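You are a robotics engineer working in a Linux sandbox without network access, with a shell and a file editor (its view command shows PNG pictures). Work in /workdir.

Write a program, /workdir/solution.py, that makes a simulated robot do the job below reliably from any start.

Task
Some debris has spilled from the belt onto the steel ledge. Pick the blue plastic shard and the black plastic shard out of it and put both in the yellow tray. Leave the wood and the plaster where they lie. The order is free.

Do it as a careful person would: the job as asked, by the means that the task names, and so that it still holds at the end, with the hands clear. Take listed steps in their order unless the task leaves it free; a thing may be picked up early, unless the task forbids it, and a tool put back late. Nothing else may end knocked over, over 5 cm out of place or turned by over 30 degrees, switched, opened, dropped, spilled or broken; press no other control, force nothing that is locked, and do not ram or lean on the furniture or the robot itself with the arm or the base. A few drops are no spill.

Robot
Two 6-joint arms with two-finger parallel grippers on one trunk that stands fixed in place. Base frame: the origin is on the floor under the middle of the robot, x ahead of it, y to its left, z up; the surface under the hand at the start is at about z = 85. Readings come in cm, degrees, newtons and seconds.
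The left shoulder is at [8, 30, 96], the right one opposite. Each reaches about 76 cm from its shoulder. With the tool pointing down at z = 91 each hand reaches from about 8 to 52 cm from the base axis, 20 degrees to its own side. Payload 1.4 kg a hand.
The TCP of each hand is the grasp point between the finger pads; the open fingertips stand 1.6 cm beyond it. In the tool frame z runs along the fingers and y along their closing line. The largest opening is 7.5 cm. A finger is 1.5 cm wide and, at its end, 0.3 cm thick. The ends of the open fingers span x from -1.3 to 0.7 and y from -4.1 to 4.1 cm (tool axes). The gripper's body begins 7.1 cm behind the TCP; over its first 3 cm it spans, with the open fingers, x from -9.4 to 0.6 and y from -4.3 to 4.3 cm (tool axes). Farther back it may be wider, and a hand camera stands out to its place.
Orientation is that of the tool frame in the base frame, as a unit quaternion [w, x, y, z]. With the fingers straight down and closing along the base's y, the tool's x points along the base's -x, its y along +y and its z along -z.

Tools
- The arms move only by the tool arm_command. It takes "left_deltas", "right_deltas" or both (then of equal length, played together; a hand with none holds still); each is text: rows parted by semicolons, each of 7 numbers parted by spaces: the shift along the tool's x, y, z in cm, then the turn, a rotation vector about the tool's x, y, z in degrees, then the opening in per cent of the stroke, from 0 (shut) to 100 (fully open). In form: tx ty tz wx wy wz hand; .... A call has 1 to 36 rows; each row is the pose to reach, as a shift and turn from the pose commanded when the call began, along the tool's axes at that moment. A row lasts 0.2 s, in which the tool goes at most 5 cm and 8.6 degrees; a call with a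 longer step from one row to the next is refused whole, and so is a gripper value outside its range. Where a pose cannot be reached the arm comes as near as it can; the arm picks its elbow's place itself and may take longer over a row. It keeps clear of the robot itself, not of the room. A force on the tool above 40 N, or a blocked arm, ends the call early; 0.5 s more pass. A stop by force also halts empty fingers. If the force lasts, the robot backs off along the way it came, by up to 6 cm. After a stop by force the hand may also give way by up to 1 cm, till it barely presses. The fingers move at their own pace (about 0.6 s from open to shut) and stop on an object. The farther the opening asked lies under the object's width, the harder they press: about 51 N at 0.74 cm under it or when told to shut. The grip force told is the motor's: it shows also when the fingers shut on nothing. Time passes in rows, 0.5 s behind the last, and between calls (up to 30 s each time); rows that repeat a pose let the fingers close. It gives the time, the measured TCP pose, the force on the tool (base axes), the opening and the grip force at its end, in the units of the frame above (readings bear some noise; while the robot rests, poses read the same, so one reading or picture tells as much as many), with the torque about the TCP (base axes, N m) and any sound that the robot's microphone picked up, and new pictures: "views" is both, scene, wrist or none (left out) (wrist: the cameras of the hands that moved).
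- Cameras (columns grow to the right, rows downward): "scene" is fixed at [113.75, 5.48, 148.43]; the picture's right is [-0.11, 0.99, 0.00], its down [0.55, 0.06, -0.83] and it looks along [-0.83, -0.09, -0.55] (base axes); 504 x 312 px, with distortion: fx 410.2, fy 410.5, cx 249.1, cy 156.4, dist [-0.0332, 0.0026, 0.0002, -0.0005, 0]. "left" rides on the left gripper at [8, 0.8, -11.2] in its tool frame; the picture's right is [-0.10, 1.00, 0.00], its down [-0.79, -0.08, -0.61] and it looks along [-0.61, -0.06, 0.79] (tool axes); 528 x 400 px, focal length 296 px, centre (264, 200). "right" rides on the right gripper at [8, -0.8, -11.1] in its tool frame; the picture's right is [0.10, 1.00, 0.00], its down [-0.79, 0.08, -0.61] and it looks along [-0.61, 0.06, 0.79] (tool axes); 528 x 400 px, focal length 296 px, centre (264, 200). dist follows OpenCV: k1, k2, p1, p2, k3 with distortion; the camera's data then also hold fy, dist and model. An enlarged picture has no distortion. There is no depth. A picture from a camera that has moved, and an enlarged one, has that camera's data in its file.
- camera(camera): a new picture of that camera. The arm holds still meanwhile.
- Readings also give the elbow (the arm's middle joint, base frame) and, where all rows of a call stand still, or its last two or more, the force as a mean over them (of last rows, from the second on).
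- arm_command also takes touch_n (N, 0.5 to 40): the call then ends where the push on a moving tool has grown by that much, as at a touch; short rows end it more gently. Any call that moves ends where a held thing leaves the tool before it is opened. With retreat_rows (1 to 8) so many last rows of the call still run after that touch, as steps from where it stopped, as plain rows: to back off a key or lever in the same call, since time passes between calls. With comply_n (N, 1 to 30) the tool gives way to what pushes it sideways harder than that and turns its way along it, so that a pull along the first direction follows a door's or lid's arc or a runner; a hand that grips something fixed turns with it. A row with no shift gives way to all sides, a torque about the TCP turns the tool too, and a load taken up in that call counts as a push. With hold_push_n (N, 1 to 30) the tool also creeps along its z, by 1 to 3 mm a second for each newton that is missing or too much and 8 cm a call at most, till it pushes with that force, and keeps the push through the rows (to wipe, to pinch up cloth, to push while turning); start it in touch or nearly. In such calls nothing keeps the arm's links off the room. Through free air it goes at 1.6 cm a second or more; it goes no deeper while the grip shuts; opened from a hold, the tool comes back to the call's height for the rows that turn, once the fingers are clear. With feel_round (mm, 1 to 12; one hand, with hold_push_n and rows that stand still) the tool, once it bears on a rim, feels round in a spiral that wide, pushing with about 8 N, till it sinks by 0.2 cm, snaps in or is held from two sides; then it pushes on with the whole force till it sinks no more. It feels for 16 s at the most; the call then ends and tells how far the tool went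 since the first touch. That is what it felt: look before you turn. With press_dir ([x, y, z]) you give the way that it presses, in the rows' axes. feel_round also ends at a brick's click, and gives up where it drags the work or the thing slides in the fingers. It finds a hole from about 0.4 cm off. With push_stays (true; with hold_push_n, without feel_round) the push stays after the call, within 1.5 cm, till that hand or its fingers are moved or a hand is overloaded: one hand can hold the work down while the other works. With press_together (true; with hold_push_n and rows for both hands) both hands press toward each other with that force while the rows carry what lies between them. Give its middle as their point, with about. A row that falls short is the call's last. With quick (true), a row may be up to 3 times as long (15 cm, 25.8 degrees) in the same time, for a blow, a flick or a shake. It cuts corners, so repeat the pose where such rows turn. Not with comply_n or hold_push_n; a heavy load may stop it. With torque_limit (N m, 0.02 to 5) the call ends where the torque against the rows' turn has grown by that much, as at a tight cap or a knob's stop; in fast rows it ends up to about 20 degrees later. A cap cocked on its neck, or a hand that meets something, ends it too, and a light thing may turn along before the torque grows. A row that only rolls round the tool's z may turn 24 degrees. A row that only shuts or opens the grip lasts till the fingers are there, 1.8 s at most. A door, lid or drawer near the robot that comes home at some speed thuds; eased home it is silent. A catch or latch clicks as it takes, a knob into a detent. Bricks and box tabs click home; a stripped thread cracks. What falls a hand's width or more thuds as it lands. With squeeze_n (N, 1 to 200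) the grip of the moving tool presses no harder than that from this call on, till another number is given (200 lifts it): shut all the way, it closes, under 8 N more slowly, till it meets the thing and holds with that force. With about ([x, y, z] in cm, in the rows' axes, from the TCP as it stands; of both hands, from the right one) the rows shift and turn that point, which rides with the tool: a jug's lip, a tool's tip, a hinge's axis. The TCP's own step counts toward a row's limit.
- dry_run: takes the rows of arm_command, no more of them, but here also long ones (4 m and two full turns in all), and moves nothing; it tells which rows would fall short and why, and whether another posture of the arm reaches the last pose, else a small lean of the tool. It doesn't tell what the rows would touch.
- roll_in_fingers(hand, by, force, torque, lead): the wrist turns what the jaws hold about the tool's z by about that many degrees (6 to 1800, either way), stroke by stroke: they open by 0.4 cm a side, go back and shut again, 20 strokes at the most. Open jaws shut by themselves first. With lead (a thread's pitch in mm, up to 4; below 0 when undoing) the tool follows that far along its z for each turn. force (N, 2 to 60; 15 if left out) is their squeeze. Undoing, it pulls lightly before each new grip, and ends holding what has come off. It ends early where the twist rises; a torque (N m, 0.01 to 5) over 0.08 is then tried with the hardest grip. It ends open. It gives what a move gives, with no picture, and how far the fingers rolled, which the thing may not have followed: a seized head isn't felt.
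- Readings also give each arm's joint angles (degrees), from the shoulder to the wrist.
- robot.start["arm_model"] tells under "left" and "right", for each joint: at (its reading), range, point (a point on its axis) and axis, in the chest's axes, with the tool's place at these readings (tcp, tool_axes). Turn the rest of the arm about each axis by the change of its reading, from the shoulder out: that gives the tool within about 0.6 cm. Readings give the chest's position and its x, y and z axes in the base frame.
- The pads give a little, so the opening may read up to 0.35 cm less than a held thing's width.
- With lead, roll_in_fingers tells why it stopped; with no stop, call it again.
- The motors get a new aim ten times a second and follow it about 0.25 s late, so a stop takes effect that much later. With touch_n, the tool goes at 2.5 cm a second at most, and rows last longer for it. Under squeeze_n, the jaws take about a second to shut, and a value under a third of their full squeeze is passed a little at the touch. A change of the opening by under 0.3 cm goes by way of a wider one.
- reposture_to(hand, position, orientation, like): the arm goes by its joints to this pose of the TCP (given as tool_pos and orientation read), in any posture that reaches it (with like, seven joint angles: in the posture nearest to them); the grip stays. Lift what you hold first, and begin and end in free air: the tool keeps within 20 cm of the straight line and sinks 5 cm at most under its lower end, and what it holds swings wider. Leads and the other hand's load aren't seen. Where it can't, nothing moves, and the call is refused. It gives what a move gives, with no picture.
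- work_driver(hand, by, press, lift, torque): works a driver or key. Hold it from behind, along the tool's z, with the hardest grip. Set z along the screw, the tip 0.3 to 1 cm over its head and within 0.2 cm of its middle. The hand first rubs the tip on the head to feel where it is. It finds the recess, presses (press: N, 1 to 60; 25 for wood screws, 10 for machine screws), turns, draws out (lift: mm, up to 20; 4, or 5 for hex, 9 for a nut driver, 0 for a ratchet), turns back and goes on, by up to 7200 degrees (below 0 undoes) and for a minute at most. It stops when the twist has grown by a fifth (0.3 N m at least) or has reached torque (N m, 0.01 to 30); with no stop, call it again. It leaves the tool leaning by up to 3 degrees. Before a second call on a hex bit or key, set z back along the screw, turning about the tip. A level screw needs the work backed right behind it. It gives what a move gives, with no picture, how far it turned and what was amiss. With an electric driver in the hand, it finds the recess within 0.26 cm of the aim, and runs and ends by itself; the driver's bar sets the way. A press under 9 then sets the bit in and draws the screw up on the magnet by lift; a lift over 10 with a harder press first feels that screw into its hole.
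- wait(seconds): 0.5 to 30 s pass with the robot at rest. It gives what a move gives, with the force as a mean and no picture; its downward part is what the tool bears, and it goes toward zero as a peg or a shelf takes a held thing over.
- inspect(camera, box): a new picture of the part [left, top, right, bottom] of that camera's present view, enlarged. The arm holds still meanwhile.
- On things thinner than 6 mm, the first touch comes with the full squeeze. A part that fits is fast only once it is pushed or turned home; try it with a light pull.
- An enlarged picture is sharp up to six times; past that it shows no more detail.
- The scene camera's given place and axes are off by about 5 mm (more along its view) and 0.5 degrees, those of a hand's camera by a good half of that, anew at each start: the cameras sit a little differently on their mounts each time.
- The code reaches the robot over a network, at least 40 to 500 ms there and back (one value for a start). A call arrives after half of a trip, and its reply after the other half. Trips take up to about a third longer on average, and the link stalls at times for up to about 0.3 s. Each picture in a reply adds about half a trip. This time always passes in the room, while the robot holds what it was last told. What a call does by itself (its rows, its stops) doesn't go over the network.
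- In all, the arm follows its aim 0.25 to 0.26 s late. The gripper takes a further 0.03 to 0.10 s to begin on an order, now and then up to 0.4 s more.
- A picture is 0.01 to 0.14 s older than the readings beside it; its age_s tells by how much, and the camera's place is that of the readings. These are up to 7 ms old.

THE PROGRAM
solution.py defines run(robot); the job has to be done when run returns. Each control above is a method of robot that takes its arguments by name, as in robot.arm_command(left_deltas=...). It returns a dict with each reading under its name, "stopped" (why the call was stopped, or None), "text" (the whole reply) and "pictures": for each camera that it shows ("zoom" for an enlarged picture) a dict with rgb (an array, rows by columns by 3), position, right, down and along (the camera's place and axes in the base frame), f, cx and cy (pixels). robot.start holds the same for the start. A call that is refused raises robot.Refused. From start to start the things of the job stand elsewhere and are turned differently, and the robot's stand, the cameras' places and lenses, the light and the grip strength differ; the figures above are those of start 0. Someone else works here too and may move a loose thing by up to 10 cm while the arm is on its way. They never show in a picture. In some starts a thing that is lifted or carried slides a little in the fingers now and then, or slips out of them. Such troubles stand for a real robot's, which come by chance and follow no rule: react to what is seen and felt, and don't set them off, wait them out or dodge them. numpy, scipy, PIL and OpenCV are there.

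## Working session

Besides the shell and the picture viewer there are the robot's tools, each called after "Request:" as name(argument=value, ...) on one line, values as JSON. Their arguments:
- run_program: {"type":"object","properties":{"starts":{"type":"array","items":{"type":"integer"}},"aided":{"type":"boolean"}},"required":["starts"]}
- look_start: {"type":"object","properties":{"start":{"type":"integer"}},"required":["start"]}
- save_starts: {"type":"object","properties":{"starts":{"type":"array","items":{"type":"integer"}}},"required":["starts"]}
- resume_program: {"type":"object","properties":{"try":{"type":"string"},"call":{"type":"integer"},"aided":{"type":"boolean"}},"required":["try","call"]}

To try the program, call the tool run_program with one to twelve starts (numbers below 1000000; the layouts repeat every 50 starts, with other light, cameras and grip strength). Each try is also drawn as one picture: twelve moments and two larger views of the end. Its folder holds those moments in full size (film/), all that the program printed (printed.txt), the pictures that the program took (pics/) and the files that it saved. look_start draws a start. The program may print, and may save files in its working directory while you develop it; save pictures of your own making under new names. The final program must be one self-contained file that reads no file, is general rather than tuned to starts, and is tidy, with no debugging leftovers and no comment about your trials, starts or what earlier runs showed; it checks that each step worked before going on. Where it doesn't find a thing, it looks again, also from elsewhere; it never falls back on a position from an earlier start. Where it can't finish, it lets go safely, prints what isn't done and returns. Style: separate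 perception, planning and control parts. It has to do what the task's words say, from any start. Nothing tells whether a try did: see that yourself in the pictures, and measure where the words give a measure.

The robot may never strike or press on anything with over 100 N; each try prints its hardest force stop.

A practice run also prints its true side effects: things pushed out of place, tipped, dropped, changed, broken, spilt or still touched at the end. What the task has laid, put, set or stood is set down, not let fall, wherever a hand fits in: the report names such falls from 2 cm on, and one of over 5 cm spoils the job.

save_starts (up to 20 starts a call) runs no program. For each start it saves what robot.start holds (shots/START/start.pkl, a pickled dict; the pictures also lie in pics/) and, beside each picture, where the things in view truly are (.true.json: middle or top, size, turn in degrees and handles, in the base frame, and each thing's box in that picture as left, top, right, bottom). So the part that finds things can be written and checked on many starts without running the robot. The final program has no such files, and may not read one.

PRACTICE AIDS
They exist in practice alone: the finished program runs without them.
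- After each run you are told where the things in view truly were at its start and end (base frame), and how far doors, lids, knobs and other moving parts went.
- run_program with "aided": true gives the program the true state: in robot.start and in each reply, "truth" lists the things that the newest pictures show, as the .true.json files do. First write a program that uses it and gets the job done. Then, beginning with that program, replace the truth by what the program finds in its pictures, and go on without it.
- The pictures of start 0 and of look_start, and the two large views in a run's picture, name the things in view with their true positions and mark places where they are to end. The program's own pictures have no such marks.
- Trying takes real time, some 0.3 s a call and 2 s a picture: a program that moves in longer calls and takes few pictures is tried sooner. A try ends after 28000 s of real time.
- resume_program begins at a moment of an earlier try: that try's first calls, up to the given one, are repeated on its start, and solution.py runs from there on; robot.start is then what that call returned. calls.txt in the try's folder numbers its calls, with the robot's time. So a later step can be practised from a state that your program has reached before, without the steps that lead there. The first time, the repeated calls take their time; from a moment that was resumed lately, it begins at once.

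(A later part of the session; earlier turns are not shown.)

```bash
cd /workdir && cat src/50_control.py src/60_job.py | head -c 29000
```

```text
# =================================================================================== control

HOVER = 2.0
ARCH = 1.5              # the hand comes down by this much at the end of each small move


class Arm:
    """Moves one arm. `aim` is its commanded pose and `load` what it holds (tool frame)."""

    def __init__(self, robot, hand):
        self.robot, self.hand = robot, hand
        self.chain = Chain(robot.start, hand)
        self.reply = robot.start
        self.aim = tool_reading(self.reply, hand)
        self.opening = min(self.width, STROKE)
        self.load = None

    @property
    def width(self):
        return self.reply[f"{self.hand}_width"]

    @property
    def angles(self):
        return joint_reading(self.reply, self.hand)[self.chain.live]

    @property
    def pose(self):
        return self.chain.true_pose(tool_reading(self.reply, self.hand), self.angles)

    @property
    def lag(self):
        """How far the fingertips stand above their aim."""
        return tool_reading(self.reply, self.hand).tip[2] - self.aim.tip[2]

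    @property
    def points(self):
        """The outer points of the hand and its load (tool frame)."""
        points = hand_points(round(max(self.width, self.opening), 1))
        return points if self.load is None else np.r_[points, self.load]

    def call(self, control, **arguments):
        try:
            return control(**arguments)
        except self.robot.Refused as refusal:
            raise Setback(f"a call was refused: {refusal}") from refusal

    def play(self, aims, **options):
        """Commands these poses one after the other, and gives the last reply."""
        for first in range(0, len(aims), 36):
            batch = aims[first:first + 36]
            rows = [np.r_[self.aim.local(aim.position), turn_vector(self.aim.axes.T @ aim.axes),
                          100 * self.opening / STROKE] for aim in batch]
            text = ";".join(" ".join(f"{number:.3f}" for number in row) for row in rows)
            self.reply = self.call(self.robot.arm_command, **{f"{self.hand}_deltas": text},
                                   **options)
            cut_short = self.reply["stopped"] or "out of reach" in self.reply["text"]
            self.aim = tool_reading(self.reply, self.hand) if cut_short else batch[-1]
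            if self.reply["stopped"]:
                raise Setback(f"a move was stopped: {self.reply['stopped']}")
        return self.reply

    def rest(self, views):
        return self.play([self.aim], views=views)

    def enlarge(self, picture, points):
        """Has the part of the hand's picture taken anew that shows these points."""
        pixels, size = picture.project(points), np.array(picture.rgb.shape[1::-1])
        box = np.clip([pixels.min(axis=0), pixels.max(axis=0)], 0, size).astype(int)
        return self.call(self.robot.inspect, camera=self.hand, box=box.ravel().tolist())

    def follow(self, corners):
        """Goes through these joint angles, evenly from one to the next."""
        aims = []
        for a, b in pairwise(corners):
            places = self.chain.as_read(np.linspace(a, b, 10))[0]
            length = np.linalg.norm(np.diff(places, axis=0), axis=1).sum()
            rows = int(max(length / 2.0, np.linalg.norm(b - a) / 4.5)) + 1
            steps = np.r_[np.linspace(a, b, rows + 1)[1:], [b]]
            aims += [Pose(*pair) for pair in zip(*self.chain.as_read(steps)[:2])]
        self.play(aims)

    def glide(self, corners, step):
        """Moves the fingertips in straight lines through these aims, and stops at each."""
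        aims = []
        for a, b in pairwise([self.aim, *corners]):
            shift, rotation = b.tip - a.tip, turn_vector(b.axes @ a.axes.T)
            rows = int(max(np.linalg.norm(shift) / step, np.linalg.norm(rotation) / 3)) + 1
            aims += [Pose.with_tip(a.tip + share * shift, turn(share * rotation) @ a.axes)
                     for share in np.r_[np.linspace(0, 1, rows + 1)[1:], 1]]
        self.play(aims)

    def shift(self, shift, step=0.5):
        self.glide([self.aim.shifted(shift)], step)

    def miss(self, target):
        """The level shift and the turn that would take the fingertips to the target."""
        pose = self.pose
        return at_height(target.tip - pose.tip, 0), turn_vector(target.axes @ pose.axes.T)

    def hop(self, target, run_up):
        """Moves the fingertips to the target in an arch.

        Each hop ends the same way, so that the joints' friction leaves the hand off its aim by
        the same amount, and the next hop can allow for that.
        """
        shift, rotation = self.miss(target)
        rise = target.tip[2] - self.pose.tip[2] + self.lag
        goal = Pose.with_tip(self.aim.tip + shift + rise * UP, turn(rotation) @ self.aim.axes)
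        top = goal.shifted(ARCH * UP)
        self.glide([self.aim.shifted((rise + ARCH) * UP), top.shifted(run_up), top, goal], 0.8)

    def steer(self, target, run_up):
        """Hops till the fingertips stand over the target."""
        for _ in range(3):
            shift, rotation = self.miss(target)
            if np.linalg.norm(shift) < 0.15 and np.linalg.norm(rotation) < 1:
                return
            self.hop(target, run_up)

    def rise(self):
        """Goes straight up with the fingers as they are, for something may stand between them."""
        self.shift(shortfall(self.pose.tip[2], TRAVEL_Z) * UP, step=1.2)

    def lift(self):
        self.shift((ABOVE + self.lag + 0.5) * UP, step=0.8)

    def lower(self, expected, lowest):
        """Lowers the fingertips till they rest on something or reach `lowest`; tells which."""
        if (height := self.pose.tip[2] - expected - 0.4) > 0:
            self.shift(-height * UP)
        heights = [self.pose.tip[2]]
        while heights[-1] > lowest:
            self.shift(-0.35 * UP)
            heights.append(self.pose.tip[2])
            if len(heights) > 2 and heights[-3] - heights[-1] < 0.25 or self.lag > 2.2:
                return True
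        return False

    def touch_down(self, expected):
        """Sets the fingertips down lightly, and gives their height."""
        if not self.lower(expected, expected - 2):
            raise Setback("the fingers found no ground")
        return self.pose.tip[2]

    def set_fingers(self, opening, **options):
        self.opening = float(np.clip(opening, 0, STROKE))
        self.play([self.aim] * 3, **options)

    def grip(self, outline, width, force):
        """Closes on a thing of this width whose outline (base frame) lies at the fingertips.

        A small thing would shoot out of a fast, hard grip. So the squeeze starts low and rises
        to the force, or further while the ground holds the fingers back.
        """
        self.load = self.pose.local(at_height(outline, self.pose.tip[2]))
        for squeeze in (4, 7.5, 11, 16):
            self.set_fingers(0, squeeze_n=squeeze)
            if squeeze >= force and self.width < width + 0.35:
                break
        self.check_hold()

    def check_hold(self):
        if self.width < 0.4:
            self.load = None
            raise Setback("the fingers hold nothing")

    def set_down(self, level, doubt):
        """Lowers the load on to a level that is known within `doubt`, lets it go and draws back."""
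        self.lower(level, level + 0.1 - doubt)
        self.check_hold()
        self.set_fingers(self.width + 0.9)
        self.load = None
        self.lift()


# ======================================================================================= job

SHARD_SQUEEZE, WOOD_SQUEEZE = 16, 4
PRESS = 0.7             # the aim goes this much deeper to keep the fingertips on the ground
TRIES = 20              # steps, good or bad, that may be spent on one shard
WOOD_TRIES = 4
FAULTS = (Setback, ValueError, LookupError, cv2.error)  # the last three: a picture made no sense


class Job:
    def __init__(self, robot):
        self.arms = {hand: Arm(robot, hand) for hand in SIDES}
        self.eyes = Eyes({hand: arm.chain for hand, arm in self.arms.items()})
        self.eyes.pictures(robot.start, calibrate=False)
        self.eyes.pictures({**robot.start, "pictures": {"scene": robot.start["pictures"]["scene"]}},
                           calibrate=True)
        self.busy = set(SIDES)                          # hands that are not parked
        self.surveys = cycle(SURVEYS)
        self.leads = {kind: [] for kind in SHARDS}      # where to look next, likeliest first
        self.laid = {}                                  # outlines of the shards in the tray
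        self.confirmed = set()                          # seen there since the last one was laid
        self.shunned = {hand: [] for hand in SIDES}     # tool axes of landings that failed
        self.slides_made = dict.fromkeys(SHARDS, 0)
        self.wood_home = None                           # where wood lay before it was disturbed
        self.picked_at = None

    def run(self):
        for arm in self.arms.values():
            self.attempt(f"{arm.hand} hand", arm.rise)
        steps = dict.fromkeys(SHARDS, 0)
        while due := [k for k in SHARDS if k not in self.confirmed and steps[k] < TRIES]:
            kind = min(due, key=lambda k: steps[k] // 4)
            steps[kind] += 1
            self.attempt(f"{kind.colour} shard", self.advance, kind)
        for _ in range(WOOD_TRIES):
            if self.wood_home is not None:
                self.attempt("wood", self.see_to_wood)
        for arm in self.arms.values():
            for _ in range(2):
                self.attempt(f"{arm.hand} hand", self.park, arm)
        self.report()

    def attempt(self, subject, step, *arguments):
        try:
            step(*arguments)
        except FAULTS as fault:
            print(f"{subject}: {fault}")
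            self.free_hands()

    def report(self):
        for kind in SHARDS:
            print(f"the {kind.colour} shard lies in the tray" if kind in self.confirmed
                  else f"not done: the {kind.colour} shard was not seen in the tray")
        if self.wood_home is not None:
            print("not done: the wood that lay on a shard was not seen back at its place")
        for hand, arm in self.arms.items():
            if hand in self.busy or arm.load is not None:
                print(f"not done: the {hand} hand is not clear of the work")

    def advance(self, kind):
        """Looks at a shard and takes the next step that its state calls for."""
        arm, shard = self.locate(kind)
        if self.eyes.tray is None:
            self.leads[kind] = []
            raise Setback("the tray has not been found")
        if self.eyes.tray.inside(shard.middle) > 0:
            self.laid[kind] = shard.outline
            self.confirmed.add(kind)
            return
        self.laid.pop(kind, None)
        landing = self.planner(arm).landing(shard, self.slides_made[kind])
        if landing is None:
            raise Setback("there is no way to get at it")
        self.shunned[arm.hand].append(landing.pose.axes)
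        shard = self.home_in(arm, shard, landing)
        if self.wood_home is None:
            self.wood_home = shard.wood
        if landing.slide is not None:
            self.slide(arm, shard, landing)
        elif shard.wood is not None:
            self.move_wood(arm, shard, landing.width)
        else:
            self.put_in_tray(arm, shard, landing.width)
        self.shunned[arm.hand].clear()

    def see_to_wood(self):
        """Looks at the wood that has been moved, and puts it back if it has strayed."""
        arm, wood = self.locate_wood()
        if lies_at(wood.wood, self.wood_home):
            self.wood_home = None
            return
        landing = self.planner(arm).grasp(wood, wood_catch(wood))
        if landing is None:
            raise Setback("there is no way to get at it")
        self.move_wood(arm, self.home_in(arm, wood, landing), landing.width)

    # ------------------------------------------------------------------------------ moving about

    def planner(self, arm):
        return Planner(arm.chain, self.eyes.tray, self.shunned[arm.hand])

    def go(self, arm, goal):
        park = station(arm.hand, *PARK)
        arm.follow(self.planner(arm).route(arm.angles, goal, arm.points, park))
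        if arm.load is not None:
            arm.check_hold()

    def park(self, arm):
        if arm.hand in self.busy:
            self.go(arm, station(arm.hand, *PARK))
            self.busy.remove(arm.hand)

    def engage(self, hand):
        """Gives the arm of this hand, with the other one out of its way."""
        if any(arm.load is not None for arm in self.arms.values()):
            raise Setback("a hand still holds something")
        for other in self.busy - {hand}:
            self.park(self.arms[other])
        self.busy.add(hand)
        return self.arms[hand]

    def arm_for(self, place):
        """Engages the arm on the side of this place; near the middle, the one that is at work."""
        if abs(place[1]) < 8 and len(self.busy) == 1:
            return self.engage(min(self.busy))
        return self.engage("left" if place[1] > 0 else "right")

    def free_hands(self):
        """After a setback: puts back what is still held, and lifts the hands off the ground."""
        for hand in self.busy:
            arm = self.arms[hand]
            try:
                if arm.load is not None:
                    arm.check_hold()
                    self.go(arm, self.picked_at.shifted(ABOVE * UP))
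                    arm.set_down(self.picked_at.tip[2], 0.5)
            except Setback as setback:
                print(f"{hand} hand: {setback}")
            try:
                if arm.pose.tip[2] < LEDGE_Z + ABOVE - 1:
                    arm.lift()
            except Setback as setback:
                print(f"{hand} hand: {setback}")

    # ----------------------------------------------------------------------------------- looking

    def look_from(self, arm, pose):
        """Pictures by the scene camera and by the hand, whose fingers are kept out of the way."""
        arm.opening = NARROW
        self.go(arm, pose)
        return self.eyes.pictures(arm.rest("both"), calibrate=True)

    def survey(self):
        """Looks over the ledge with each hand, from other places each time, and notes leads."""
        stations, pictures = next(self.surveys), []
        for hand in SIDES:
            arm = self.engage(hand)
            for numbers in stations:
                for pose in self.planner(arm).raised(station(hand, *numbers))[:1]:
                    pictures += self.look_from(arm, pose).values()
        for kind in SHARDS:
            found = [shard for picture in pictures
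                     for shard in find_shards(picture, kind, WORK_AREA, LEDGE_Z, 0.1)]
            self.leads[kind] = best_supported(found)

    def locate(self, kind):
        """A close look at a shard, and the arm that took it."""
        if not self.leads[kind]:
            self.survey()
        while self.leads[kind]:
            place = self.leads[kind].pop(0)
            arm = self.arm_for(place)
            if (shard := self.examine(arm, kind, place)) is not None:
                self.leads[kind].insert(0, shard.middle)
                return arm, shard
        raise Setback("it is not to be seen")

    def examine(self, arm, kind, place):
        """The shard near this place, seen from close by and from another side if need be."""
        for yaws in ((-60, -30, 0, 30, 60), (-90, -60, 0), (0, 60, 90)):
            for view in self.planner(arm).views(at_height(place, LEDGE_Z), yaws)[:1]:
                picture = self.look_from(arm, view)[arm.hand]
                for shard in find_shards(picture, kind, around(place, 15), LEDGE_Z, 0.05)[:1]:
                    if shard.doubt < GLIMPSE and np.linalg.norm(shard.middle - place) < 3:
                        zoom = arm.enlarge(picture, circle(shard.middle, kind.length / 2 + 2.5))
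                        return study(picture, self.eyes.enlarged(arm.reply, arm.hand, zoom), shard)
                    place = shard.middle
        return None

    def locate_wood(self):
        """A close look at the wood that has been moved, and the arm that took it."""
        middle = at_height(centroid(self.wood_home), LEDGE_Z)
        arm = self.arm_for(middle)
        for place in (middle, *circle(middle, 7)[::3]):
            for view in self.planner(arm).views(place)[:1]:
                picture = self.look_from(arm, view)[arm.hand]
                if (wood := find_bare_wood(picture, self.wood_home)) is not None:
                    return arm, wood
        raise Setback("it is not to be seen")

    def track(self, arm, shard, target, calibrate=False):
        """Finds the shard between the fingers again, and moves the target along with it."""
        tray = self.eyes.tray
        reply = arm.rest("both" if calibrate else "wrist")
        picture = self.eyes.pictures(reply, calibrate)[arm.hand]
        if self.eyes.tray.offset(tray) > 1.2:
            raise Setback("the tray has been moved")
        move = refind(picture, shard)
        if move is None:
            raise Setback("it is no longer where it was")
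        shift = move(target.tip[:2]) - target.tip[:2]
        return shard.moved(move), target.shifted(at_height(shift, 0))

    # ---------------------------------------------------------------------------------- handling

    def home_in(self, arm, shard, landing):
        """Sets the fingertips down as planned. Gives the shard as seen from there."""
        target, arm.opening = landing.pose, landing.opening
        run_up = self.planner(arm).run_up(target, arm.points)
        self.go(arm, target.shifted(ABOVE * UP))
        if np.linalg.norm(arm.pose.tip - target.tip - ABOVE * UP) > 2.5:
            raise Setback("the hand did not get to its place")
        shard, target = self.track(arm, shard, target, calibrate=True)
        arm.hop(target.shifted(HOVER * UP), run_up)
        shard, target = self.track(arm, shard, target)
        arm.steer(target.shifted(HOVER * UP), run_up)
        for _ in range(4):
            rise = arm.touch_down(target.tip[2]) - target.tip[2]
            shard, target = self.track(arm, replace(shard, level=shard.level + rise),
                                       target.shifted(rise * UP))
            across = target.axes[:, 1]
            miss = arm.miss(target)[0] @ np.c_[across, np.cross(across, UP)]
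            if np.abs(miss).max() < landing.leeway:
                self.picked_at = arm.pose
                return shard
            arm.hop(target.shifted(HOVER * UP), run_up)
        raise Setback("the fingers do not come down where they should")

    def slide(self, arm, shard, landing):
        """Moves the shard a little along the ledge, with any wood on it."""
        self.slides_made[shard.kind] += 1
        if landing.on_top:
            arm.shift(-PRESS * UP)
        arm.shift(at_height(landing.slide, 0))
        self.leads[shard.kind].insert(0, shard.middle + 0.6 * landing.slide)
        arm.lift()

    def move_wood(self, arm, shard, width):
        """Lifts the wood a little and lays it down as it lay at first, or just beside."""
        planner = self.planner(arm)
        rest = planner.wood_rest(shard, self.wood_home, arm.pose, round(arm.opening, 1))
        arm.grip(shard.wood, width, WOOD_SQUEEZE)
        if np.linalg.norm(arm.miss(rest)[1]) > 35:
            arm.lift()
            self.go(arm, rest.shifted(ABOVE * UP))
        arm.hop(rest.shifted(UP), planner.run_up(rest, arm.points))
        arm.set_down(shard.level, 0.0)

    def put_in_tray(self, arm, shard, width):
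        kind = shard.kind
        arm.shift(-PRESS * UP)
        arm.grip(shard.outline, width, SHARD_SQUEEZE)
        try:
            arm.lift()
            place = self.tray_place(arm)
            for _ in range(3):
                tray = self.eyes.tray
                for over in self.planner(arm).raised(place)[:1]:
                    self.go(arm, over)
                self.eyes.pictures(arm.rest("both"), calibrate=True)
                in_reach = arm.chain.room([place, place.shifted(ABOVE * UP)]).min() > 0
                if in_reach and self.eyes.tray.offset(tray) < 1.2:
                    break
                place = self.tray_place(arm)
            self.go(arm, place.shifted(ABOVE * UP))
            self.laid[kind] = place.place(arm.load)[:, :2]
            self.confirmed.clear()
            arm.set_down(place.tip[2], 1.5)
        finally:
            self.leads[kind] = [arm.pose.tip[:2], shard.middle]

    def tray_place(self, arm):
        others = np.concatenate([np.zeros((0, 2)), *self.laid.values()])
        return self.planner(arm).tray_place(self.picked_at, arm.load, others)


def run(robot):
    Job(robot).run()
```

```bash
cd /workdir && cat src/30_tray.py src/35_shards.py src/38_eyes.py | head -c 29900
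```

```text
def tray_border(picture):
    """Pixels along the tray's own outline, or None if the picture shows too little of it."""
    def plausible(border):
        middle = picture.on_level(border.mean(axis=0), LEDGE_Z + TRAY_HEIGHT / 2)
        return (area(border) > 300 and np.all(middle > WORK_AREA[0] - 15)
                and np.all(middle < WORK_AREA[1] + 15))

    borders = [b for b in contours(opened(is_yellow(picture.smooth()), 2)) if plausible(b)]
    if not borders or area(borders[0]) < (8 * picture.focal / picture_range(picture)) ** 2:
        return None
    border = np.concatenate([b for b in borders if area(b) > 0.15 * area(borders[0])])
    outermost = polygon_distance(hull(border), border) > -2
    border = border[outermost & in_the_open(border, ~picture.hidden)]
    if len(border) < 40:
        return None
    return border[np.linspace(0, len(border) - 1, min(len(border), 70)).astype(int)].astype(float)


def picture_range(picture):
    """A generous guess of the camera's distance from the things on the ledge."""
    return max(50.0, np.linalg.norm(at_height(WORK_AREA.mean(axis=0), LEDGE_Z) - picture.position))


def tray_misfit(solids, picture, border):
    """By how many pixels the border's points lie outside the tray's outline."""
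    distances = [np.full(len(border), 300.0)]
    for solid in solids:
        ahead = solid[picture.depth(solid) > 1]
        if len(ahead) > 2:
            distances.append(polygon_distance(hull(picture.project(ahead)), border))
    return np.min(distances, axis=0) + 1.0      # the border's pixels lie just within the yellow


class Tracker:
    """Estimates the tray's pose together with the pose errors of the three cameras.

    The state holds the tray's x, y and yaw, and six numbers a camera. Each picture may also be
    a little off by itself.
    """
    SLOTS = {"scene": slice(3, 9), "left": slice(9, 15), "right": slice(15, 21)}
    UNKNOWN_TRAY = [30.0, 30.0, 90.0]
    SCENE_SPREAD, SCENE_WOBBLE = np.repeat([0.5, 0.7], 3), np.repeat([0.03, 0.05], 3)
    HAND_SPREAD, HAND_WOBBLE = np.repeat([3.5, 0.5], 3), np.repeat([0.7, 0.4], 3)

    def __init__(self):
        self.found = False
        self.state = np.zeros(21)
        self.wobble = {camera: np.zeros(6) for camera in self.SLOTS}
        self.spread = np.diag(np.r_[self.UNKNOWN_TRAY, self.SCENE_SPREAD,
                                    self.HAND_SPREAD, self.HAND_SPREAD] ** 2)

    @property
    def tray(self):
        return Tray(self.state[:2].copy(), self.state[2]) if self.found else None

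    def error(self, camera):
        """The camera's pose error at the place of its newest picture."""
        return self.state[self.SLOTS[camera]] + self.wobble[camera]

    def update(self, pictures):
        """Takes in pictures of one moment."""
        self.wobble.update((picture.camera, np.zeros(6)) for picture in pictures)
        sightings = [(p, b) for p in pictures if (b := tray_border(p)) is not None]
        if not sightings:
            return
        fits = [self.fit(sightings, self.state, self.spread)] if self.found else []
        if not fits or fits[0][1] < 0.75:
            loose = self.spread.copy()
            loose[:3] = loose[:, :3] = 0
            loose[:3, :3] = np.diag(self.UNKNOWN_TRAY) ** 2
            for guess in self.guesses(sightings):
                cost, *rest = self.fit(sightings, np.r_[guess, self.state[3:]], loose)
                fits.append((cost + 15, *rest))         # the tray is seldom moved
        _, agreement, state, spread = min(fits, key=lambda fit: fit[0])
        if agreement > 0.55:
            self.found, self.state, self.spread = True, state[:21], spread[:21, :21]
            self.wobble.update(zip((p.camera for p, _ in sightings), state[21:].reshape(-1, 6)))

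    def guesses(self, sightings):
        """The likeliest tray poses, by the outline's fit over a coarse set of them."""
        views = [(p.corrected(self.error(p.camera)), b) for p, b in sightings]
        picture, border = max(views, key=lambda view: view[0].camera == "scene")
        middle = centroid(hull(picture.on_level(border, LEDGE_Z + TRAY_HEIGHT / 2)))
        poses = [np.r_[middle + [x, y], yaw] for x in (-6, 0, 6) for y in (-6, 0, 6)
                 for yaw in range(0, 180, 20)]

        def misfit(pose):
            solids = Tray(pose[:2], pose[2]).solids()
            return sum(np.abs(tray_misfit(solids, p, b)).mean() * picture_range(p)
                       for p, b in views)

        best = sorted(poses, key=misfit)[:2]
        return best + [best[0] + [0, 0, 90]] + ([self.state[:3]] if self.found else [])

    def fit(self, sightings, prior, spread):
        """Robust Gauss-Newton. Gives cost, share of fitting points, new state and its spread."""
        size = len(prior)
        wobble = [self.SCENE_WOBBLE if p.camera == "scene" else self.HAND_WOBBLE
                  for p, _ in sightings]
        belief = np.diag(np.r_[np.zeros(size), np.concatenate(wobble) ** -2.0])
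        belief[:size, :size] = np.linalg.inv(spread)
        prior = np.r_[prior, np.zeros(6 * len(sightings))]
        state = prior.copy()
        for tolerance in (60, 40, 25, 15, 10, 6, 4, 2.5, 1.5, 1.5, 1.5):
            normal, slope = belief.copy(), belief @ (state - prior)
            cost, shares = (state - prior) @ slope, []
            solids = [Tray(pose[:2], pose[2]).solids()
                      for pose in state[:3] + np.r_[np.zeros((1, 3)), 0.01 * np.eye(3)]]
            for k, (picture, border) in enumerate(sightings):
                shared, own = self.SLOTS[picture.camera], slice(size + 6 * k, size + 6 * k + 6)
                error = state[shared] + state[own]
                view = picture.corrected(error)
                misfit = tray_misfit(solids[0], view, border)
                gain = np.zeros((len(state), len(border)))
                gain[:3] = [(tray_misfit(s, view, border) - misfit) / 0.01 for s in solids[1:]]
                gain[shared] = gain[own] = [
                    (tray_misfit(solids[0], picture.corrected(error + step), border) - misfit)
                    / 0.01 for step in 0.01 * np.eye(6)]
                weight = 1 / (tolerance ** 2 + misfit ** 2)
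                normal += gain @ (gain * weight).T
                slope += gain @ (weight * misfit)
                cost += np.log1p(np.minimum(np.abs(misfit) / tolerance, 10) ** 2).sum()
                shares.append(np.mean(np.abs(misfit) < 2.5))
            state = state - np.linalg.solve(normal, slope)
        return cost, np.mean(shares), state, np.linalg.inv(normal)


GLIMPSE = 8.0           # the doubt of a shard that is seen only in part


@dataclass(frozen=True)
class Sighting:
    """A shard as seen: its footprint, the level it lies on and what lies on and near it."""
    kind: Kind
    outline: np.ndarray
    level: float
    doubt: float = 0.0
    wood: np.ndarray = None     # the border of its top, which need not be convex
    clutter: np.ndarray = None
    field: np.ndarray = None    # the ground that was searched for clutter

    @property
    def middle(self):
        return centroid(self.outline)

    @property
    def top(self):
        return self.level + self.kind.thickness

    def moved(self, move):
        """The sighting after a move of its points; the clutter goes along."""
        return replace(self, outline=move(self.outline), clutter=move(self.clutter),
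                       wood=None if self.wood is None else move(self.wood))


def blue_excess(view):
    """How much bluer than the ledge each place is, whatever the camera's colour cast."""
    tint = blueness(view.rgb)
    grey = tint[view.seen & (tint > -0.35) & (tint < 0)]
    return tint - (np.median(grey) if len(grey) > 0.1 * view.seen.sum() else -0.2)


def shard_masks(view, kind):
    """Masks of what may be the shard. A second, stricter one parts black from shadow and belt."""
    if kind.colour == "blue":
        return [opened((blue_excess(view) > 0.27) & view.seen, 0.12 / view.step)]
    light = view.rgb.max(axis=-1)
    ground = view.without_dips(light, 4.5)
    return [opened((light < share * ground) & view.seen, radius / view.step)
            for share, radius in ((0.58, 0.12), (0.42, 0.2))]


def has_colour(view, blob, kind):
    """Whether a blob is of the shard's colour. Black takes on a little of the ground's tint,
    whereas dark wood is brown by itself."""
    core = view.mask_of(blob, -0.15)
    if not core.any():
        return False
    if kind.colour == "blue":
        return np.median(blue_excess(view)[core]) > 0.36
    tint = blueness(view.rgb[core])
    ground = np.median(blueness(view.rgb[view.mask_of(blob, 1.0) & ~view.mask_of(blob, 0.3)]))
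    return np.percentile(tint, 35) > 0.35 * ground - 0.13 and np.median(tint) < 0.25


def sharp_edges(view):
    """Mask of the edges of things, without those of soft shadows."""
    light = cv2.GaussianBlur(np.log(view.rgb + 15), (0, 0), 0.06 / view.step)
    slope = np.hypot(*np.gradient(light, view.step, axis=(0, 1))).max(axis=-1)
    return (slope > 0.75) & ~grown(~view.seen, 0.25 / view.step)


def footprint(picture, silhouette, level, thickness):
    """The ground plan of a flat thing, from its silhouette on the level half-way up it."""
    pixels = picture.project(at_height(silhouette, level + thickness / 2))
    low, high = (np.float32(hull(picture.on_level(pixels, z))) for z in (level, level + thickness))
    size, both = cv2.intersectConvexConvex(low, high)
    return hull(both[:, 0]) if size > 0.3 * area(silhouette) else silhouette


def ground_doubt(view, rough, blob, kind):
    """How unlike plain ground a blob's surroundings are; None if they rule a shard out.

    Only the near side can rule it out, for the belt may begin just beyond a shard.
    """
    light, yellow = view.rgb.max(axis=-1), is_yellow(view.rgb)
    ring = view.mask_of(hull(blob), 2.0) & ~view.mask_of(hull(blob), 0.8) & view.seen
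    ring &= yellow if np.sum(yellow & ring) > 0.8 * ring.sum() else ~grown(yellow, 0.3 / view.step)
    near = ring & (view.corner[0] + view.step * np.arange(ring.shape[1]) < blob[:, 0].mean())
    if not near.any():
        return None
    dim, bright = np.percentile(light[near], [20, 85])
    if kind.colour == "black" and np.median(light[view.mask_of(blob)]) > 0.48 * dim:
        return None
    if rough[near].mean() > 0.25 or dim < 0.35 * bright:
        return None
    dim, bright = np.percentile(light[ring], [15, 85])
    return 5 * rough[ring].mean() + 2 * (1 - dim / bright)


def find_shards(picture, kind, corners, level, step):
    """Blobs of the shard's colour and size that lie on plain ground, the least doubtful first.

    Blue is so rare here that it counts on any ground, and even a glimpse of it does.
    """
    view = TopView(picture, corners, level + kind.thickness / 2, step)
    rough = sharp_edges(view)
    sightings = []
    for border in (border for mask in shard_masks(view, kind) for border in contours(mask)):
        blob = view.places(border)
        if not 0.15 < area(blob) / (kind.length * kind.width) < 5:
            continue
        outline = footprint(picture, hull(blob), level, kind.thickness)
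        misfit = np.abs(np.array(extent(outline)) - [kind.length, kind.width])
        whole = (np.all(misfit < [0.3 * kind.length, 1.3])
                 and in_the_open(border, view.seen).mean() > 0.97)
        crisp = area(blob) > 0.88 * area(hull(blob)) and rough[tuple(border.T[::-1])].mean() > 0.8
        if not (kind.colour == "blue" or whole and crisp) or not has_colour(view, blob, kind):
            continue
        if not whole:
            sightings.append(Sighting(kind, outline, level, GLIMPSE))
        elif (doubt := ground_doubt(view, rough, blob, kind)) is not None:
            sightings.append(Sighting(kind, outline, level, doubt + misfit.sum()))
        elif kind.colour == "blue":
            sightings.append(Sighting(kind, outline, level, GLIMPSE - 1))
    return sorted(sightings, key=lambda sighting: sighting.doubt)


def wood_mask(view, shard):
    """Where the view is warmer in tint than the ground round the shard, but not yellow."""
    ring = view.mask_of(shard.outline, 1.5) & ~view.mask_of(shard.outline, 0.6) & view.seen
    warm = blueness(view.rgb) < np.median(blueness(view.rgb[ring])) - 0.05
    return warm & view.seen & ~grown(is_yellow(view.rgb), 0.3 / view.step)


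def find_wood(picture, shard):
    """The outline of a small piece of wood that lies on the shard, or None."""
    level = shard.top + WOOD_THICKNESS
    view = TopView(picture, around(shard.middle, 7), level, 0.02)
    light, warm = view.rgb.max(axis=-1), wood_mask(view, shard)
    face = picture.project(at_height(shard.outline, shard.top))
    over = view.mask_of(picture.on_level(face, level), -0.1)
    for border in contours(opened(warm & (light > np.median(light[over])), 4)):
        core = view.places(border)
        body = view.mask_of(core)
        if area(core) > 0.6 and (body & over).sum() * view.step ** 2 > 0.1 and extent(core)[0] < 5:
            spikes = warm | over & (blue_excess(view) < 0.1)    # thin parts blend with the shard
            spikes &= view.mask_of(core, 0.8) & (light > 0.7 * np.median(light[body]))
            return view.places(contours(body | opened(spikes, 1))[0][::4])
    return None


def match_wood(picture, wood, level, reach, angles, least):
    """Fits the known border of the wood's light top to the picture, near where it is expected.

    Gives the move that takes the border there, as a function, or None if nothing fits.
    """
    middle = centroid(wood)
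    view = TopView(picture, around(middle, reach + 2), level + WOOD_THICKNESS, 0.06)
    light = np.log(view.rgb[..., 0] + 15) - blueness(view.rgb)
    slope = np.array(np.gradient(cv2.GaussianBlur(light, (0, 0), 0.8), view.step))
    slope *= ~grown(~view.seen, 3) / (np.hypot(*slope) + 0.4)
    busy = cv2.GaussianBlur(np.hypot(*slope), (0, 0), 1.2 / view.step)     # anything fits the belt
    fits = []
    for angle in angles:
        stamp = np.zeros((71, 71), np.float32)
        corners = 35 + (wood - middle) @ spin(angle).T / view.step
        cv2.fillPoly(stamp, [np.int32(16 * corners)], 1, shift=4)
        edges = np.gradient(cv2.GaussianBlur(stamp, (0, 0), 1))
        scores = sum(cv2.filter2D(part, -1, edge) for part, edge in zip(slope, edges))
        _, best, _, cell = cv2.minMaxLoc(scores / np.hypot(*edges).sum() - 0.6 * busy)
        fits.append((best - 0.0002 * abs(angle), angle, view.places(np.array(cell))))
    best, angle, place = max(fits, key=itemgetter(0))
    return None if best < least else lambda points: (points - middle) @ spin(angle).T + place


def whole_outline(picture, shard):
    """A blue shard's outline with those parts of it that show beyond what lies on it."""
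    view = TopView(picture, around(shard.middle, 8), shard.level + shard.kind.thickness / 2, 0.03)
    beyond = view.mask_of(shard.outline, 2.5) & ~view.mask_of(shard.outline, 0.25)
    return hull(np.r_[shard.outline, view.places_of(shard_masks(view, shard.kind)[0] & beyond)])


def find_clutter(picture, shard):
    """Points on the borders of whatever lies round the shard, but for the tray and for dust."""
    view = TopView(picture, around(shard.middle, 12), shard.level + 0.3, 0.05)
    by_tray = grown(opened(is_yellow(view.rgb), 10), 2.5 / view.step)   # its shadow is sharp
    tint = blueness(view.rgb)
    patches = tint < view.without_dips(tint, 3.0) - 0.05                # wide shadows are warm too
    things = (sharp_edges(view) | opened(wood_mask(view, shard) & patches, 4)) & ~by_tray
    things &= ~view.mask_of(shard.outline, 0.4 + 0.6 * shard.kind.thickness)
    if shard.wood is not None:
        things &= ~view.mask_of(shard.wood, 0.7)
    borders = [b[::4] for b in contours(things) if extent(b)[0] * view.step > 1.1]
    return view.places(np.concatenate(borders)) if borders else np.zeros((0, 2))


def best_supported(sightings):
    """The few places with the most and the least doubtful sightings, best first."""
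    places = []
    while sightings and len(places) < 3:
        middles = np.array([sighting.middle for sighting in sightings])
        weights = np.array([1 / (0.5 + sighting.doubt) ** 2 for sighting in sightings])
        near = np.linalg.norm(middles[:, None] - middles, axis=-1) < 3
        group = near[np.argmax(near @ weights)]
        places.append(np.average(middles[group], axis=0, weights=weights[group]))
        sightings = [sighting for sighting, taken in zip(sightings, group) if not taken]
    return places


def study(picture, enlarged, shard):
    """The shard with the wood on it and the clutter round it."""
    sharper = find_shards(enlarged, shard.kind, around(shard.middle, 7), shard.level, 0.03)
    shard = sharper[0] if sharper and sharper[0].doubt < GLIMPSE else shard
    if shard.kind.colour == "blue":
        shard = replace(shard, outline=whole_outline(enlarged, shard))
    shard = replace(shard, wood=find_wood(enlarged, shard))
    return replace(shard, clutter=find_clutter(picture, shard), field=picture.field(shard.level))


def find_bare_wood(picture, home):
    """The wood that once lay at the border `home`, now on the ledge near by; or None."""
    if (move := match_wood(picture, home, LEDGE_Z, 13, range(-180, 180, 6), 0.34)) is None:
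        return None
    wood = Sighting(NO_SHARD, hull(move(home)), LEDGE_Z, wood=move(home))
    return replace(wood, clutter=find_clutter(picture, wood))


def edge_gauge(picture, shard):
    """A function that tells how much more like the shard the picture is just within given
    points than just outside: one or more at a clear edge, NaN where robot or tray hide it."""
    view = TopView(picture, around(shard.middle, 9), shard.level + shard.kind.thickness / 2, 0.04)
    likeness = (4 * blueness(view.rgb) if shard.kind.colour == "blue"
                else -1.8 * np.log(view.rgb.max(axis=-1) + 15))
    likeness[~view.seen | grown(opened(is_yellow(view.rgb), 2), 2)] = np.nan

    def gauge(points, outward):
        within, outside = (np.float32((points + side * outward - view.corner) / view.step)
                           for side in (-1, 1))
        return (cv2.remap(likeness, within, None, cv2.INTER_LINEAR, borderValue=np.nan)
                - cv2.remap(likeness, outside, None, cv2.INTER_LINEAR, borderValue=np.nan))

    return gauge


def refind(picture, shard):
    """Fits the known outline to the edges that the fingers and the tray leave in view.

    Gives the small move that takes the outline there, as a function, or None if it has gone.
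    """
    if shard.kind is NO_SHARD:
        return match_wood(picture, shard.wood, shard.level, 0.5, range(-9, 10, 3), 0.22)
    middle, half = shard.middle, shard.kind.thickness / 2
    faces = [picture.project(at_height(shard.outline, shard.level + z)) for z in (0, 2 * half)]
    silhouette = hull(picture.on_level(np.concatenate(faces), shard.level + half)) - middle
    rim, normals = rim_of(silhouette, 80)
    gauge = edge_gauge(picture, shard)
    shifts = np.array(list(product(np.linspace(-2, 2, 33), repeat=2)))
    angles = np.linspace(-8, 8, 5)
    scores = [np.nan_to_num(gauge(middle + shifts[:, None] + rim @ spin(angle).T,
                                  0.25 * normals @ spin(angle).T).clip(0, 1), nan=0.4).mean(axis=1)
              - 0.02 * (shifts ** 2).sum(axis=1) - 0.0004 * angle ** 2 for angle in angles]
    row, column = np.unravel_index(np.argmax(scores), np.shape(scores))
    guess = np.r_[shifts[column], angles[row], 0]
    probes = rim + np.linspace(-0.4, 0.4, 33)[:, None, None] * normals
    probes = middle + guess[:2] + probes @ spin(guess[2]).T
    steps = gauge(probes, 0.12 * normals @ spin(guess[2]).T)
    visible = np.flatnonzero(np.isfinite(steps[10:-10]).all(axis=0))
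    clear = visible[np.nanmax(steps[:, visible], axis=0) > 0.5]
    border = probes[np.nanargmax(steps[:, clear], axis=0), clear]

    def misfit(guess):
        back = (border - middle - guess[:2]) @ spin(guess[2]) / (1 + guess[3])
        return np.r_[polygon_distance(silhouette, back), guess * [0.05, 0.05, 0.004, 3]]

    guess = least_squares(misfit, guess, loss="cauchy", f_scale=0.1, x_scale=[1, 1, 15, 0.3]).x
    if np.sum(np.abs(misfit(guess)[:-4]) < 0.2) < max(0.25 * len(rim), 0.55 * len(visible)):
        return None
    return lambda points: (points - middle) @ spin(guess[2]).T + middle + guess[:2]


class Eyes:
    """Turns the robot's replies into calibrated pictures, and keeps track of the tray."""

    def __init__(self, chains):
        self.chains = chains
        self.tracker = Tracker()
        self.mounts = {hand: Mount() for hand in chains}

    @property
    def tray(self):
        return self.tracker.tray

    def pictures(self, reply, calibrate):
        """The reply's pictures by camera. With calibrate they also update tray and arm models."""
        pictures = [Picture.read(camera, data) for camera, data in reply["pictures"].items()]
        for picture in pictures:
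            if (hand := picture.camera) in self.mounts:
                self.mounts[hand].update(picture, tool_reading(reply, hand), reply[f"{hand}_width"])
        pictures = [self.prepared(picture, reply) for picture in pictures]
        if calibrate:
            self.tracker.update(pictures)
            for hand, chain in self.chains.items():
                chain.error = self.tracker.error(hand)
        return {p.camera: p.corrected(self.tracker.error(p.camera)) for p in pictures}

    def enlarged(self, reply, hand, zoom):
        """The picture of an enlarged part of a hand's view, with the readings of `reply`."""
        picture = self.prepared(Picture.read(hand, zoom["pictures"]["zoom"]), reply)
        return picture.corrected(self.tracker.error(hand))

    def prepared(self, picture, reply):
        """The picture with the robot masked out and a hand's camera placed on its mount."""
        solids = []
        for hand, chain in self.chains.items():
            pose, opening = tool_reading(reply, hand), reply[f"{hand}_width"]
            _, _, joints, axes = chain.as_read(joint_reading(reply, hand)[None, chain.live])
            parts = pose.place(hand_parts(opening).reshape(-1, 8, 3))
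            if hand == picture.camera:
                solids += list(parts[:-3])      # all but the wrist and the camera itself
                picture = replace(picture, pivot=pose.position, hinges=axes[0, 3:],
                                  position=picture.position + pose.axes @ self.mounts[hand].shift)
            else:
                ball = 4.5 * np.r_[np.eye(3), -np.eye(3)]
                solids += [*parts, *(np.r_[a + ball, b + ball] for a, b in pairwise(joints[0]))]
        return replace(picture, hidden=picture.covering(solids, 5))


def tool_reading(reply, hand):
    w, x, y, z = reply[f"{hand}_orientation"]
    return Pose(np.array(reply[f"{hand}_tool_pos"], float),
                Rotation.from_quat([x, y, z, w]).as_matrix())


def joint_reading(reply, hand):
    return np.array(reply[f"{hand}_joint angles"], float)
```

```bash
cd /workdir && cat dev/rl.py dev/wrap.py dev/build.sh; python3 dev/rl.py 028_start28 17 56 -q | cut -c1-260
```

```text
# read a run log:  rl.py RUN [from to]
exec(''.join(open(f).read() for f in sorted(__import__('glob').glob('/workdir/src/[0-4]*.py'))))
import sys,pickle,glob,json,time
sys.path.insert(0,'/workdir/dev'); from logm import montage
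np.set_printoptions(suppress=True,linewidth=200,legacy='1.25')
C={'Bite':Bite,'Pose':Pose,'Picture':Picture,'Sighting':Sighting,'Kind':Kind,'Landing':Landing,'Tray':Tray}
def un(v):
    if isinstance(v,dict) and v.get('_c')=='Kind': return next(k for k in (*SHARDS,NO_SHARD) if k.colour==v['colour'])
    if isinstance(v,dict) and '_c' in v: return C[v['_c']](**{k:un(x) for k,x in v.items() if k!='_c'}) if v['_c'] in C else v
    if isinstance(v,list): return [un(x) for x in v]
    return v
def load(r):
    r=r if '/' in r else glob.glob(f'/workdir/runs/{r}')[0]
    return [tuple(un(x) for x in e) for e in pickle.load(open(r+'/log.pkl','rb'))]
def truths(o):
    T={}
    for t in o.get('truth',[]):
        if t['name']=='plastic tray': T['tray']=t
        if t['name']=='plastic shard' and t['size'][0] in(7.9,4.5): T['blue' if t['size'][0]>6 else 'black']=t
        if t['name']=='pine splinter' and t['size'][0]==2.7: T['wood']=t
    return T
def asmove(m): return None if m is None else (lambda p:m[0]+p@np.array([m[1]-m[0],(m[1]-m[0])[::-1]*[-1,1]]))
def drawn(p,sh,move=None):
    im=p.rgb[...,::-1].copy(); im=np.uint8(np.clip(im*1.25,0,255))
    cv2.drawContours(im,[c[:,None] for c in contours(p.hidden)],-1,(0,200,200),1)
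    if sh is not None:
        if move is not None: sh=sh.moved(move)
        for poly,z,col in((sh.outline,sh.kind.thickness,(0,255,0)),(sh.wood,sh.kind.thickness+.4,(0,0,255))):
            if poly is not None: cv2.polylines(im,[np.int32(p.project(at_height(poly,sh.level+z)).round())],True,col,1)
        for q in p.project(at_height(sh.clutter,sh.level+.3)): cv2.circle(im,np.int32(q),1,(255,0,255))
    return im
_seen={}
def changed(o):
    s=''
    for k,t in truths(o).items():
        v=f"{k}{t['centre']}{t['yaw']:.0f}"+(f" tilt{t['tilt']}" if t.get('tilt') else '')
        if _seen.get(k)!=v: s+=' '+v; _seen[k]=v
    return s
if __name__=='__main__':
    L=load(sys.argv[1]); lo,hi=(map(int,sys.argv[2:4]) if len(sys.argv)>3 and sys.argv[2][0]!='-' else (0,9999)); n=0; ims=[]; ch={h:Chain(L[0][3],h) for h in SIDES}
    for e in L:
        if e[0]=='call': n=e[4]
        if not lo<=n<=hi: 
            if e[0]=='>play': h,aim,err=e[1]
            continue
        if e[0]=='>play': h,aim,err=e[1]
        elif e[0]=='call' and n and '-q' not in sys.argv or e[0]=='call' and n and (e[3].get('stopped') or 'grip' in e[1] or 'set_fingers<set_down' in e[1]):
            o=e[3]
            if 'left_width' not in o: continue
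            ch[h].error=err; r=tool_reading(o,h); P=ch[h].true_pose(r,joint_reading(o,h)[ch[h].live])
            print(n,f"{o['clock']:.0f}s",e[1][:28],h[0],'tip',P.tip.round(2),'lag',(r.tip-aim.tip).round(2),turn_vector(r.axes@aim.axes.T).round(1),'w',o[h+'_width'],'F',o[h+'_force'][2],o['stopped'] or '','OOR' if 'out of reach' in o['text'] else '',changed(o))
        elif e[0]=='study':
            sh=e[2]; print('   study',sh.kind.colour,None if sh is None else (sh.middle.round(2),np.round(extent(sh.outline),1),round(sh.doubt,1),sh.wood is not None)); ims.append(drawn(e[1][0],sh)); ims.append(drawn(e[1][1],sh)); cv2.putText(ims[-1],str(n),(5,20),0,.7,(0,0,255),2)
        elif e[0]=='find_bare_wood':
            sh=e[2]; print('   bare wood',None if sh is None else ((centroid(sh.wood)-centroid(e[1][1])).round(2),turn_between(e[1][1],sh.wood))); ims.append(drawn(e[1][0],sh)); cv2.putText(ims[-1],str(n),(5,20),0,.7,(0,0,255),2)
        elif e[0]=='refind':
            p,sh=e[1]; m=asmove(e[2]); print('   refind',None if m is None else ((m(sh.middle)-sh.middle).round(2),round(np.degrees(np.arctan2(*(e[2][1]-e[2][0])[::-1])),1))); ims.append(drawn(p,sh,m)); cv2.putText(ims[-1],str(n),(5,20),0,.7,(0,0,255),2)
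        elif e[0]=='>home_in': g=e[1][2]; print('   GRASP',g.pose.tip.round(2),f"y{np.degrees(np.arctan2(-g.pose.axes[0,1],g.pose.axes[1,1])):.0f}p{np.degrees(np.arcsin(-g.pose.axes[2,0])):.0f}",'op',g.opening,'' if g.slide is None else f'SLIDE{g.slide.round(1)}','cost',round(g.cost,1),'state',e[1][3].round(1)[[0,1,2,9,10,11,12,13,14,15,16,17,18,19,20]])
        elif e[0]=='best_supported': print('   leads',[p.round(1) for p in e[2]],len(e[1][0]))
        elif e[0] in('print','cpu'): print('  ',e)
    if ims: montage(ims[:12],'/workdir/dev/m1.png',3)


# ---- development logging (not part of the final program)
import pickle as _pickle, time as _time, traceback as _tb
_LOG = []
def _plain(v):
    if hasattr(v, '__dataclass_fields__'): return {'_c': type(v).__name__, **{k: _plain(getattr(v, k)) for k in v.__dataclass_fields__}}
    if isinstance(v, (list, tuple)): return [_plain(x) for x in v]
    if callable(v): return np.array([v(np.array(p, float)) for p in ((0, 0), (1, 0))])
    return v
class _Proxy:
    def __init__(s, r): s._r = r; s.start = r.start; s.Refused = r.Refused; s.n = 0; _LOG.append(('call', 'start', {}, dict(r.start), 0))
    def __getattr__(s, n):
        import inspect
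        def f(**k):
            o = getattr(s._r, n)(**k); s.n += 1
            where = '<'.join(fr.function for fr in inspect.stack(0)[2:6] if fr.function not in ('g', 'run'))
            _LOG.append(('call', where, k, dict(o), s.n)); return o
        return f
def _spy(name, keep=lambda a: a):
    f = globals()[name]
    def g(*a, **k):
        r = f(*a, **k); _LOG.append((name, _plain(keep(a)), _plain(r))); return r
    globals()[name] = g
for _n in ('refind', 'study', 'find_bare_wood'): _spy(_n)
_spy('best_supported')
def _spym(cls, name, what):
    f = getattr(cls, name)
    def g(s, *a, **k):
        _LOG.append(('>' + name, _plain(what(s, *a)))); return f(s, *a, **k)
    setattr(cls, name, g)
_spym(Job, 'home_in', lambda s, arm, shard, grasp: [arm.hand, shard, grasp, s.eyes.tracker.state.copy()])
_spym(Arm, 'hop', lambda s, t, r: [t, s.pose])
_spym(Arm, 'play', lambda s, aims: [s.hand, aims[-1], s.chain.error.copy()])
_spym(Arm, 'grip', lambda s, *a: [s.pose])
_run = run
_print = print
def print(*a):
    _LOG.append(('print', ' '.join(map(str, a)))); _print(*a)
_f0 = Job.free_hands
def _fh(s):
    s.bad = getattr(s, 'bad', 0) + 1; _f0(s)
    if s.bad > 5: raise RuntimeError('dev: too many setbacks')
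Job.free_hands = _fh
def run(robot):
    t = _time.process_time()
    try: _run(_Proxy(robot))
    except Exception: print(_tb.format_exc())
    _LOG.append(('cpu', _time.process_time() - t))
    _pickle.dump(_LOG, open('log.pkl', 'wb'))
#!/bin/bash
# build.sh | build.sh final | build.sh resume RUN N [END] | build.sh fresh RUN ONLY_WOOD
cd /workdir; cat src/*.py > solution.py
[ "$1" = final ] || cat dev/wrap.py >> solution.py
[ "$1" = resume -o "$1" = fresh ] && { echo "_RUN, _N, _END = '$2', $3, ${4:-9999}"; cat dev/$1_tail.py; } >> solution.py
python3 -c "import ast;ast.parse(open('solution.py').read())" && wc -l solution.py
   study black (array([57.14, -9.34]), array([4.4, 1.7]), 0.3, False)
   GRASP [56.85 -9.42 85.  ] y12p24 op 3.5  cost 3.4 state [47.4 15.3 93.7  1.3 -0.3  2.7  0.1 -0.2  0.4 -2.2  0.6 -2.2 -0.2  0.3  0.3]
   refind (array([ 0.14, -0.14]), 0.1)
   refind (array([0.24, 0.09]), -0.2)
   refind (array([-1.33, -0.36]), 0.9)
   refind (array([1.09, 0.37]), -1.4)
   refind (array([1.07, 0.43]), -0.8)
   refind (array([1.01, 0.34]), -1.1)
   ('print', 'black shard: the fingers do not come down where they should')
   ('print', 'black shard: it is not to be seen')
```

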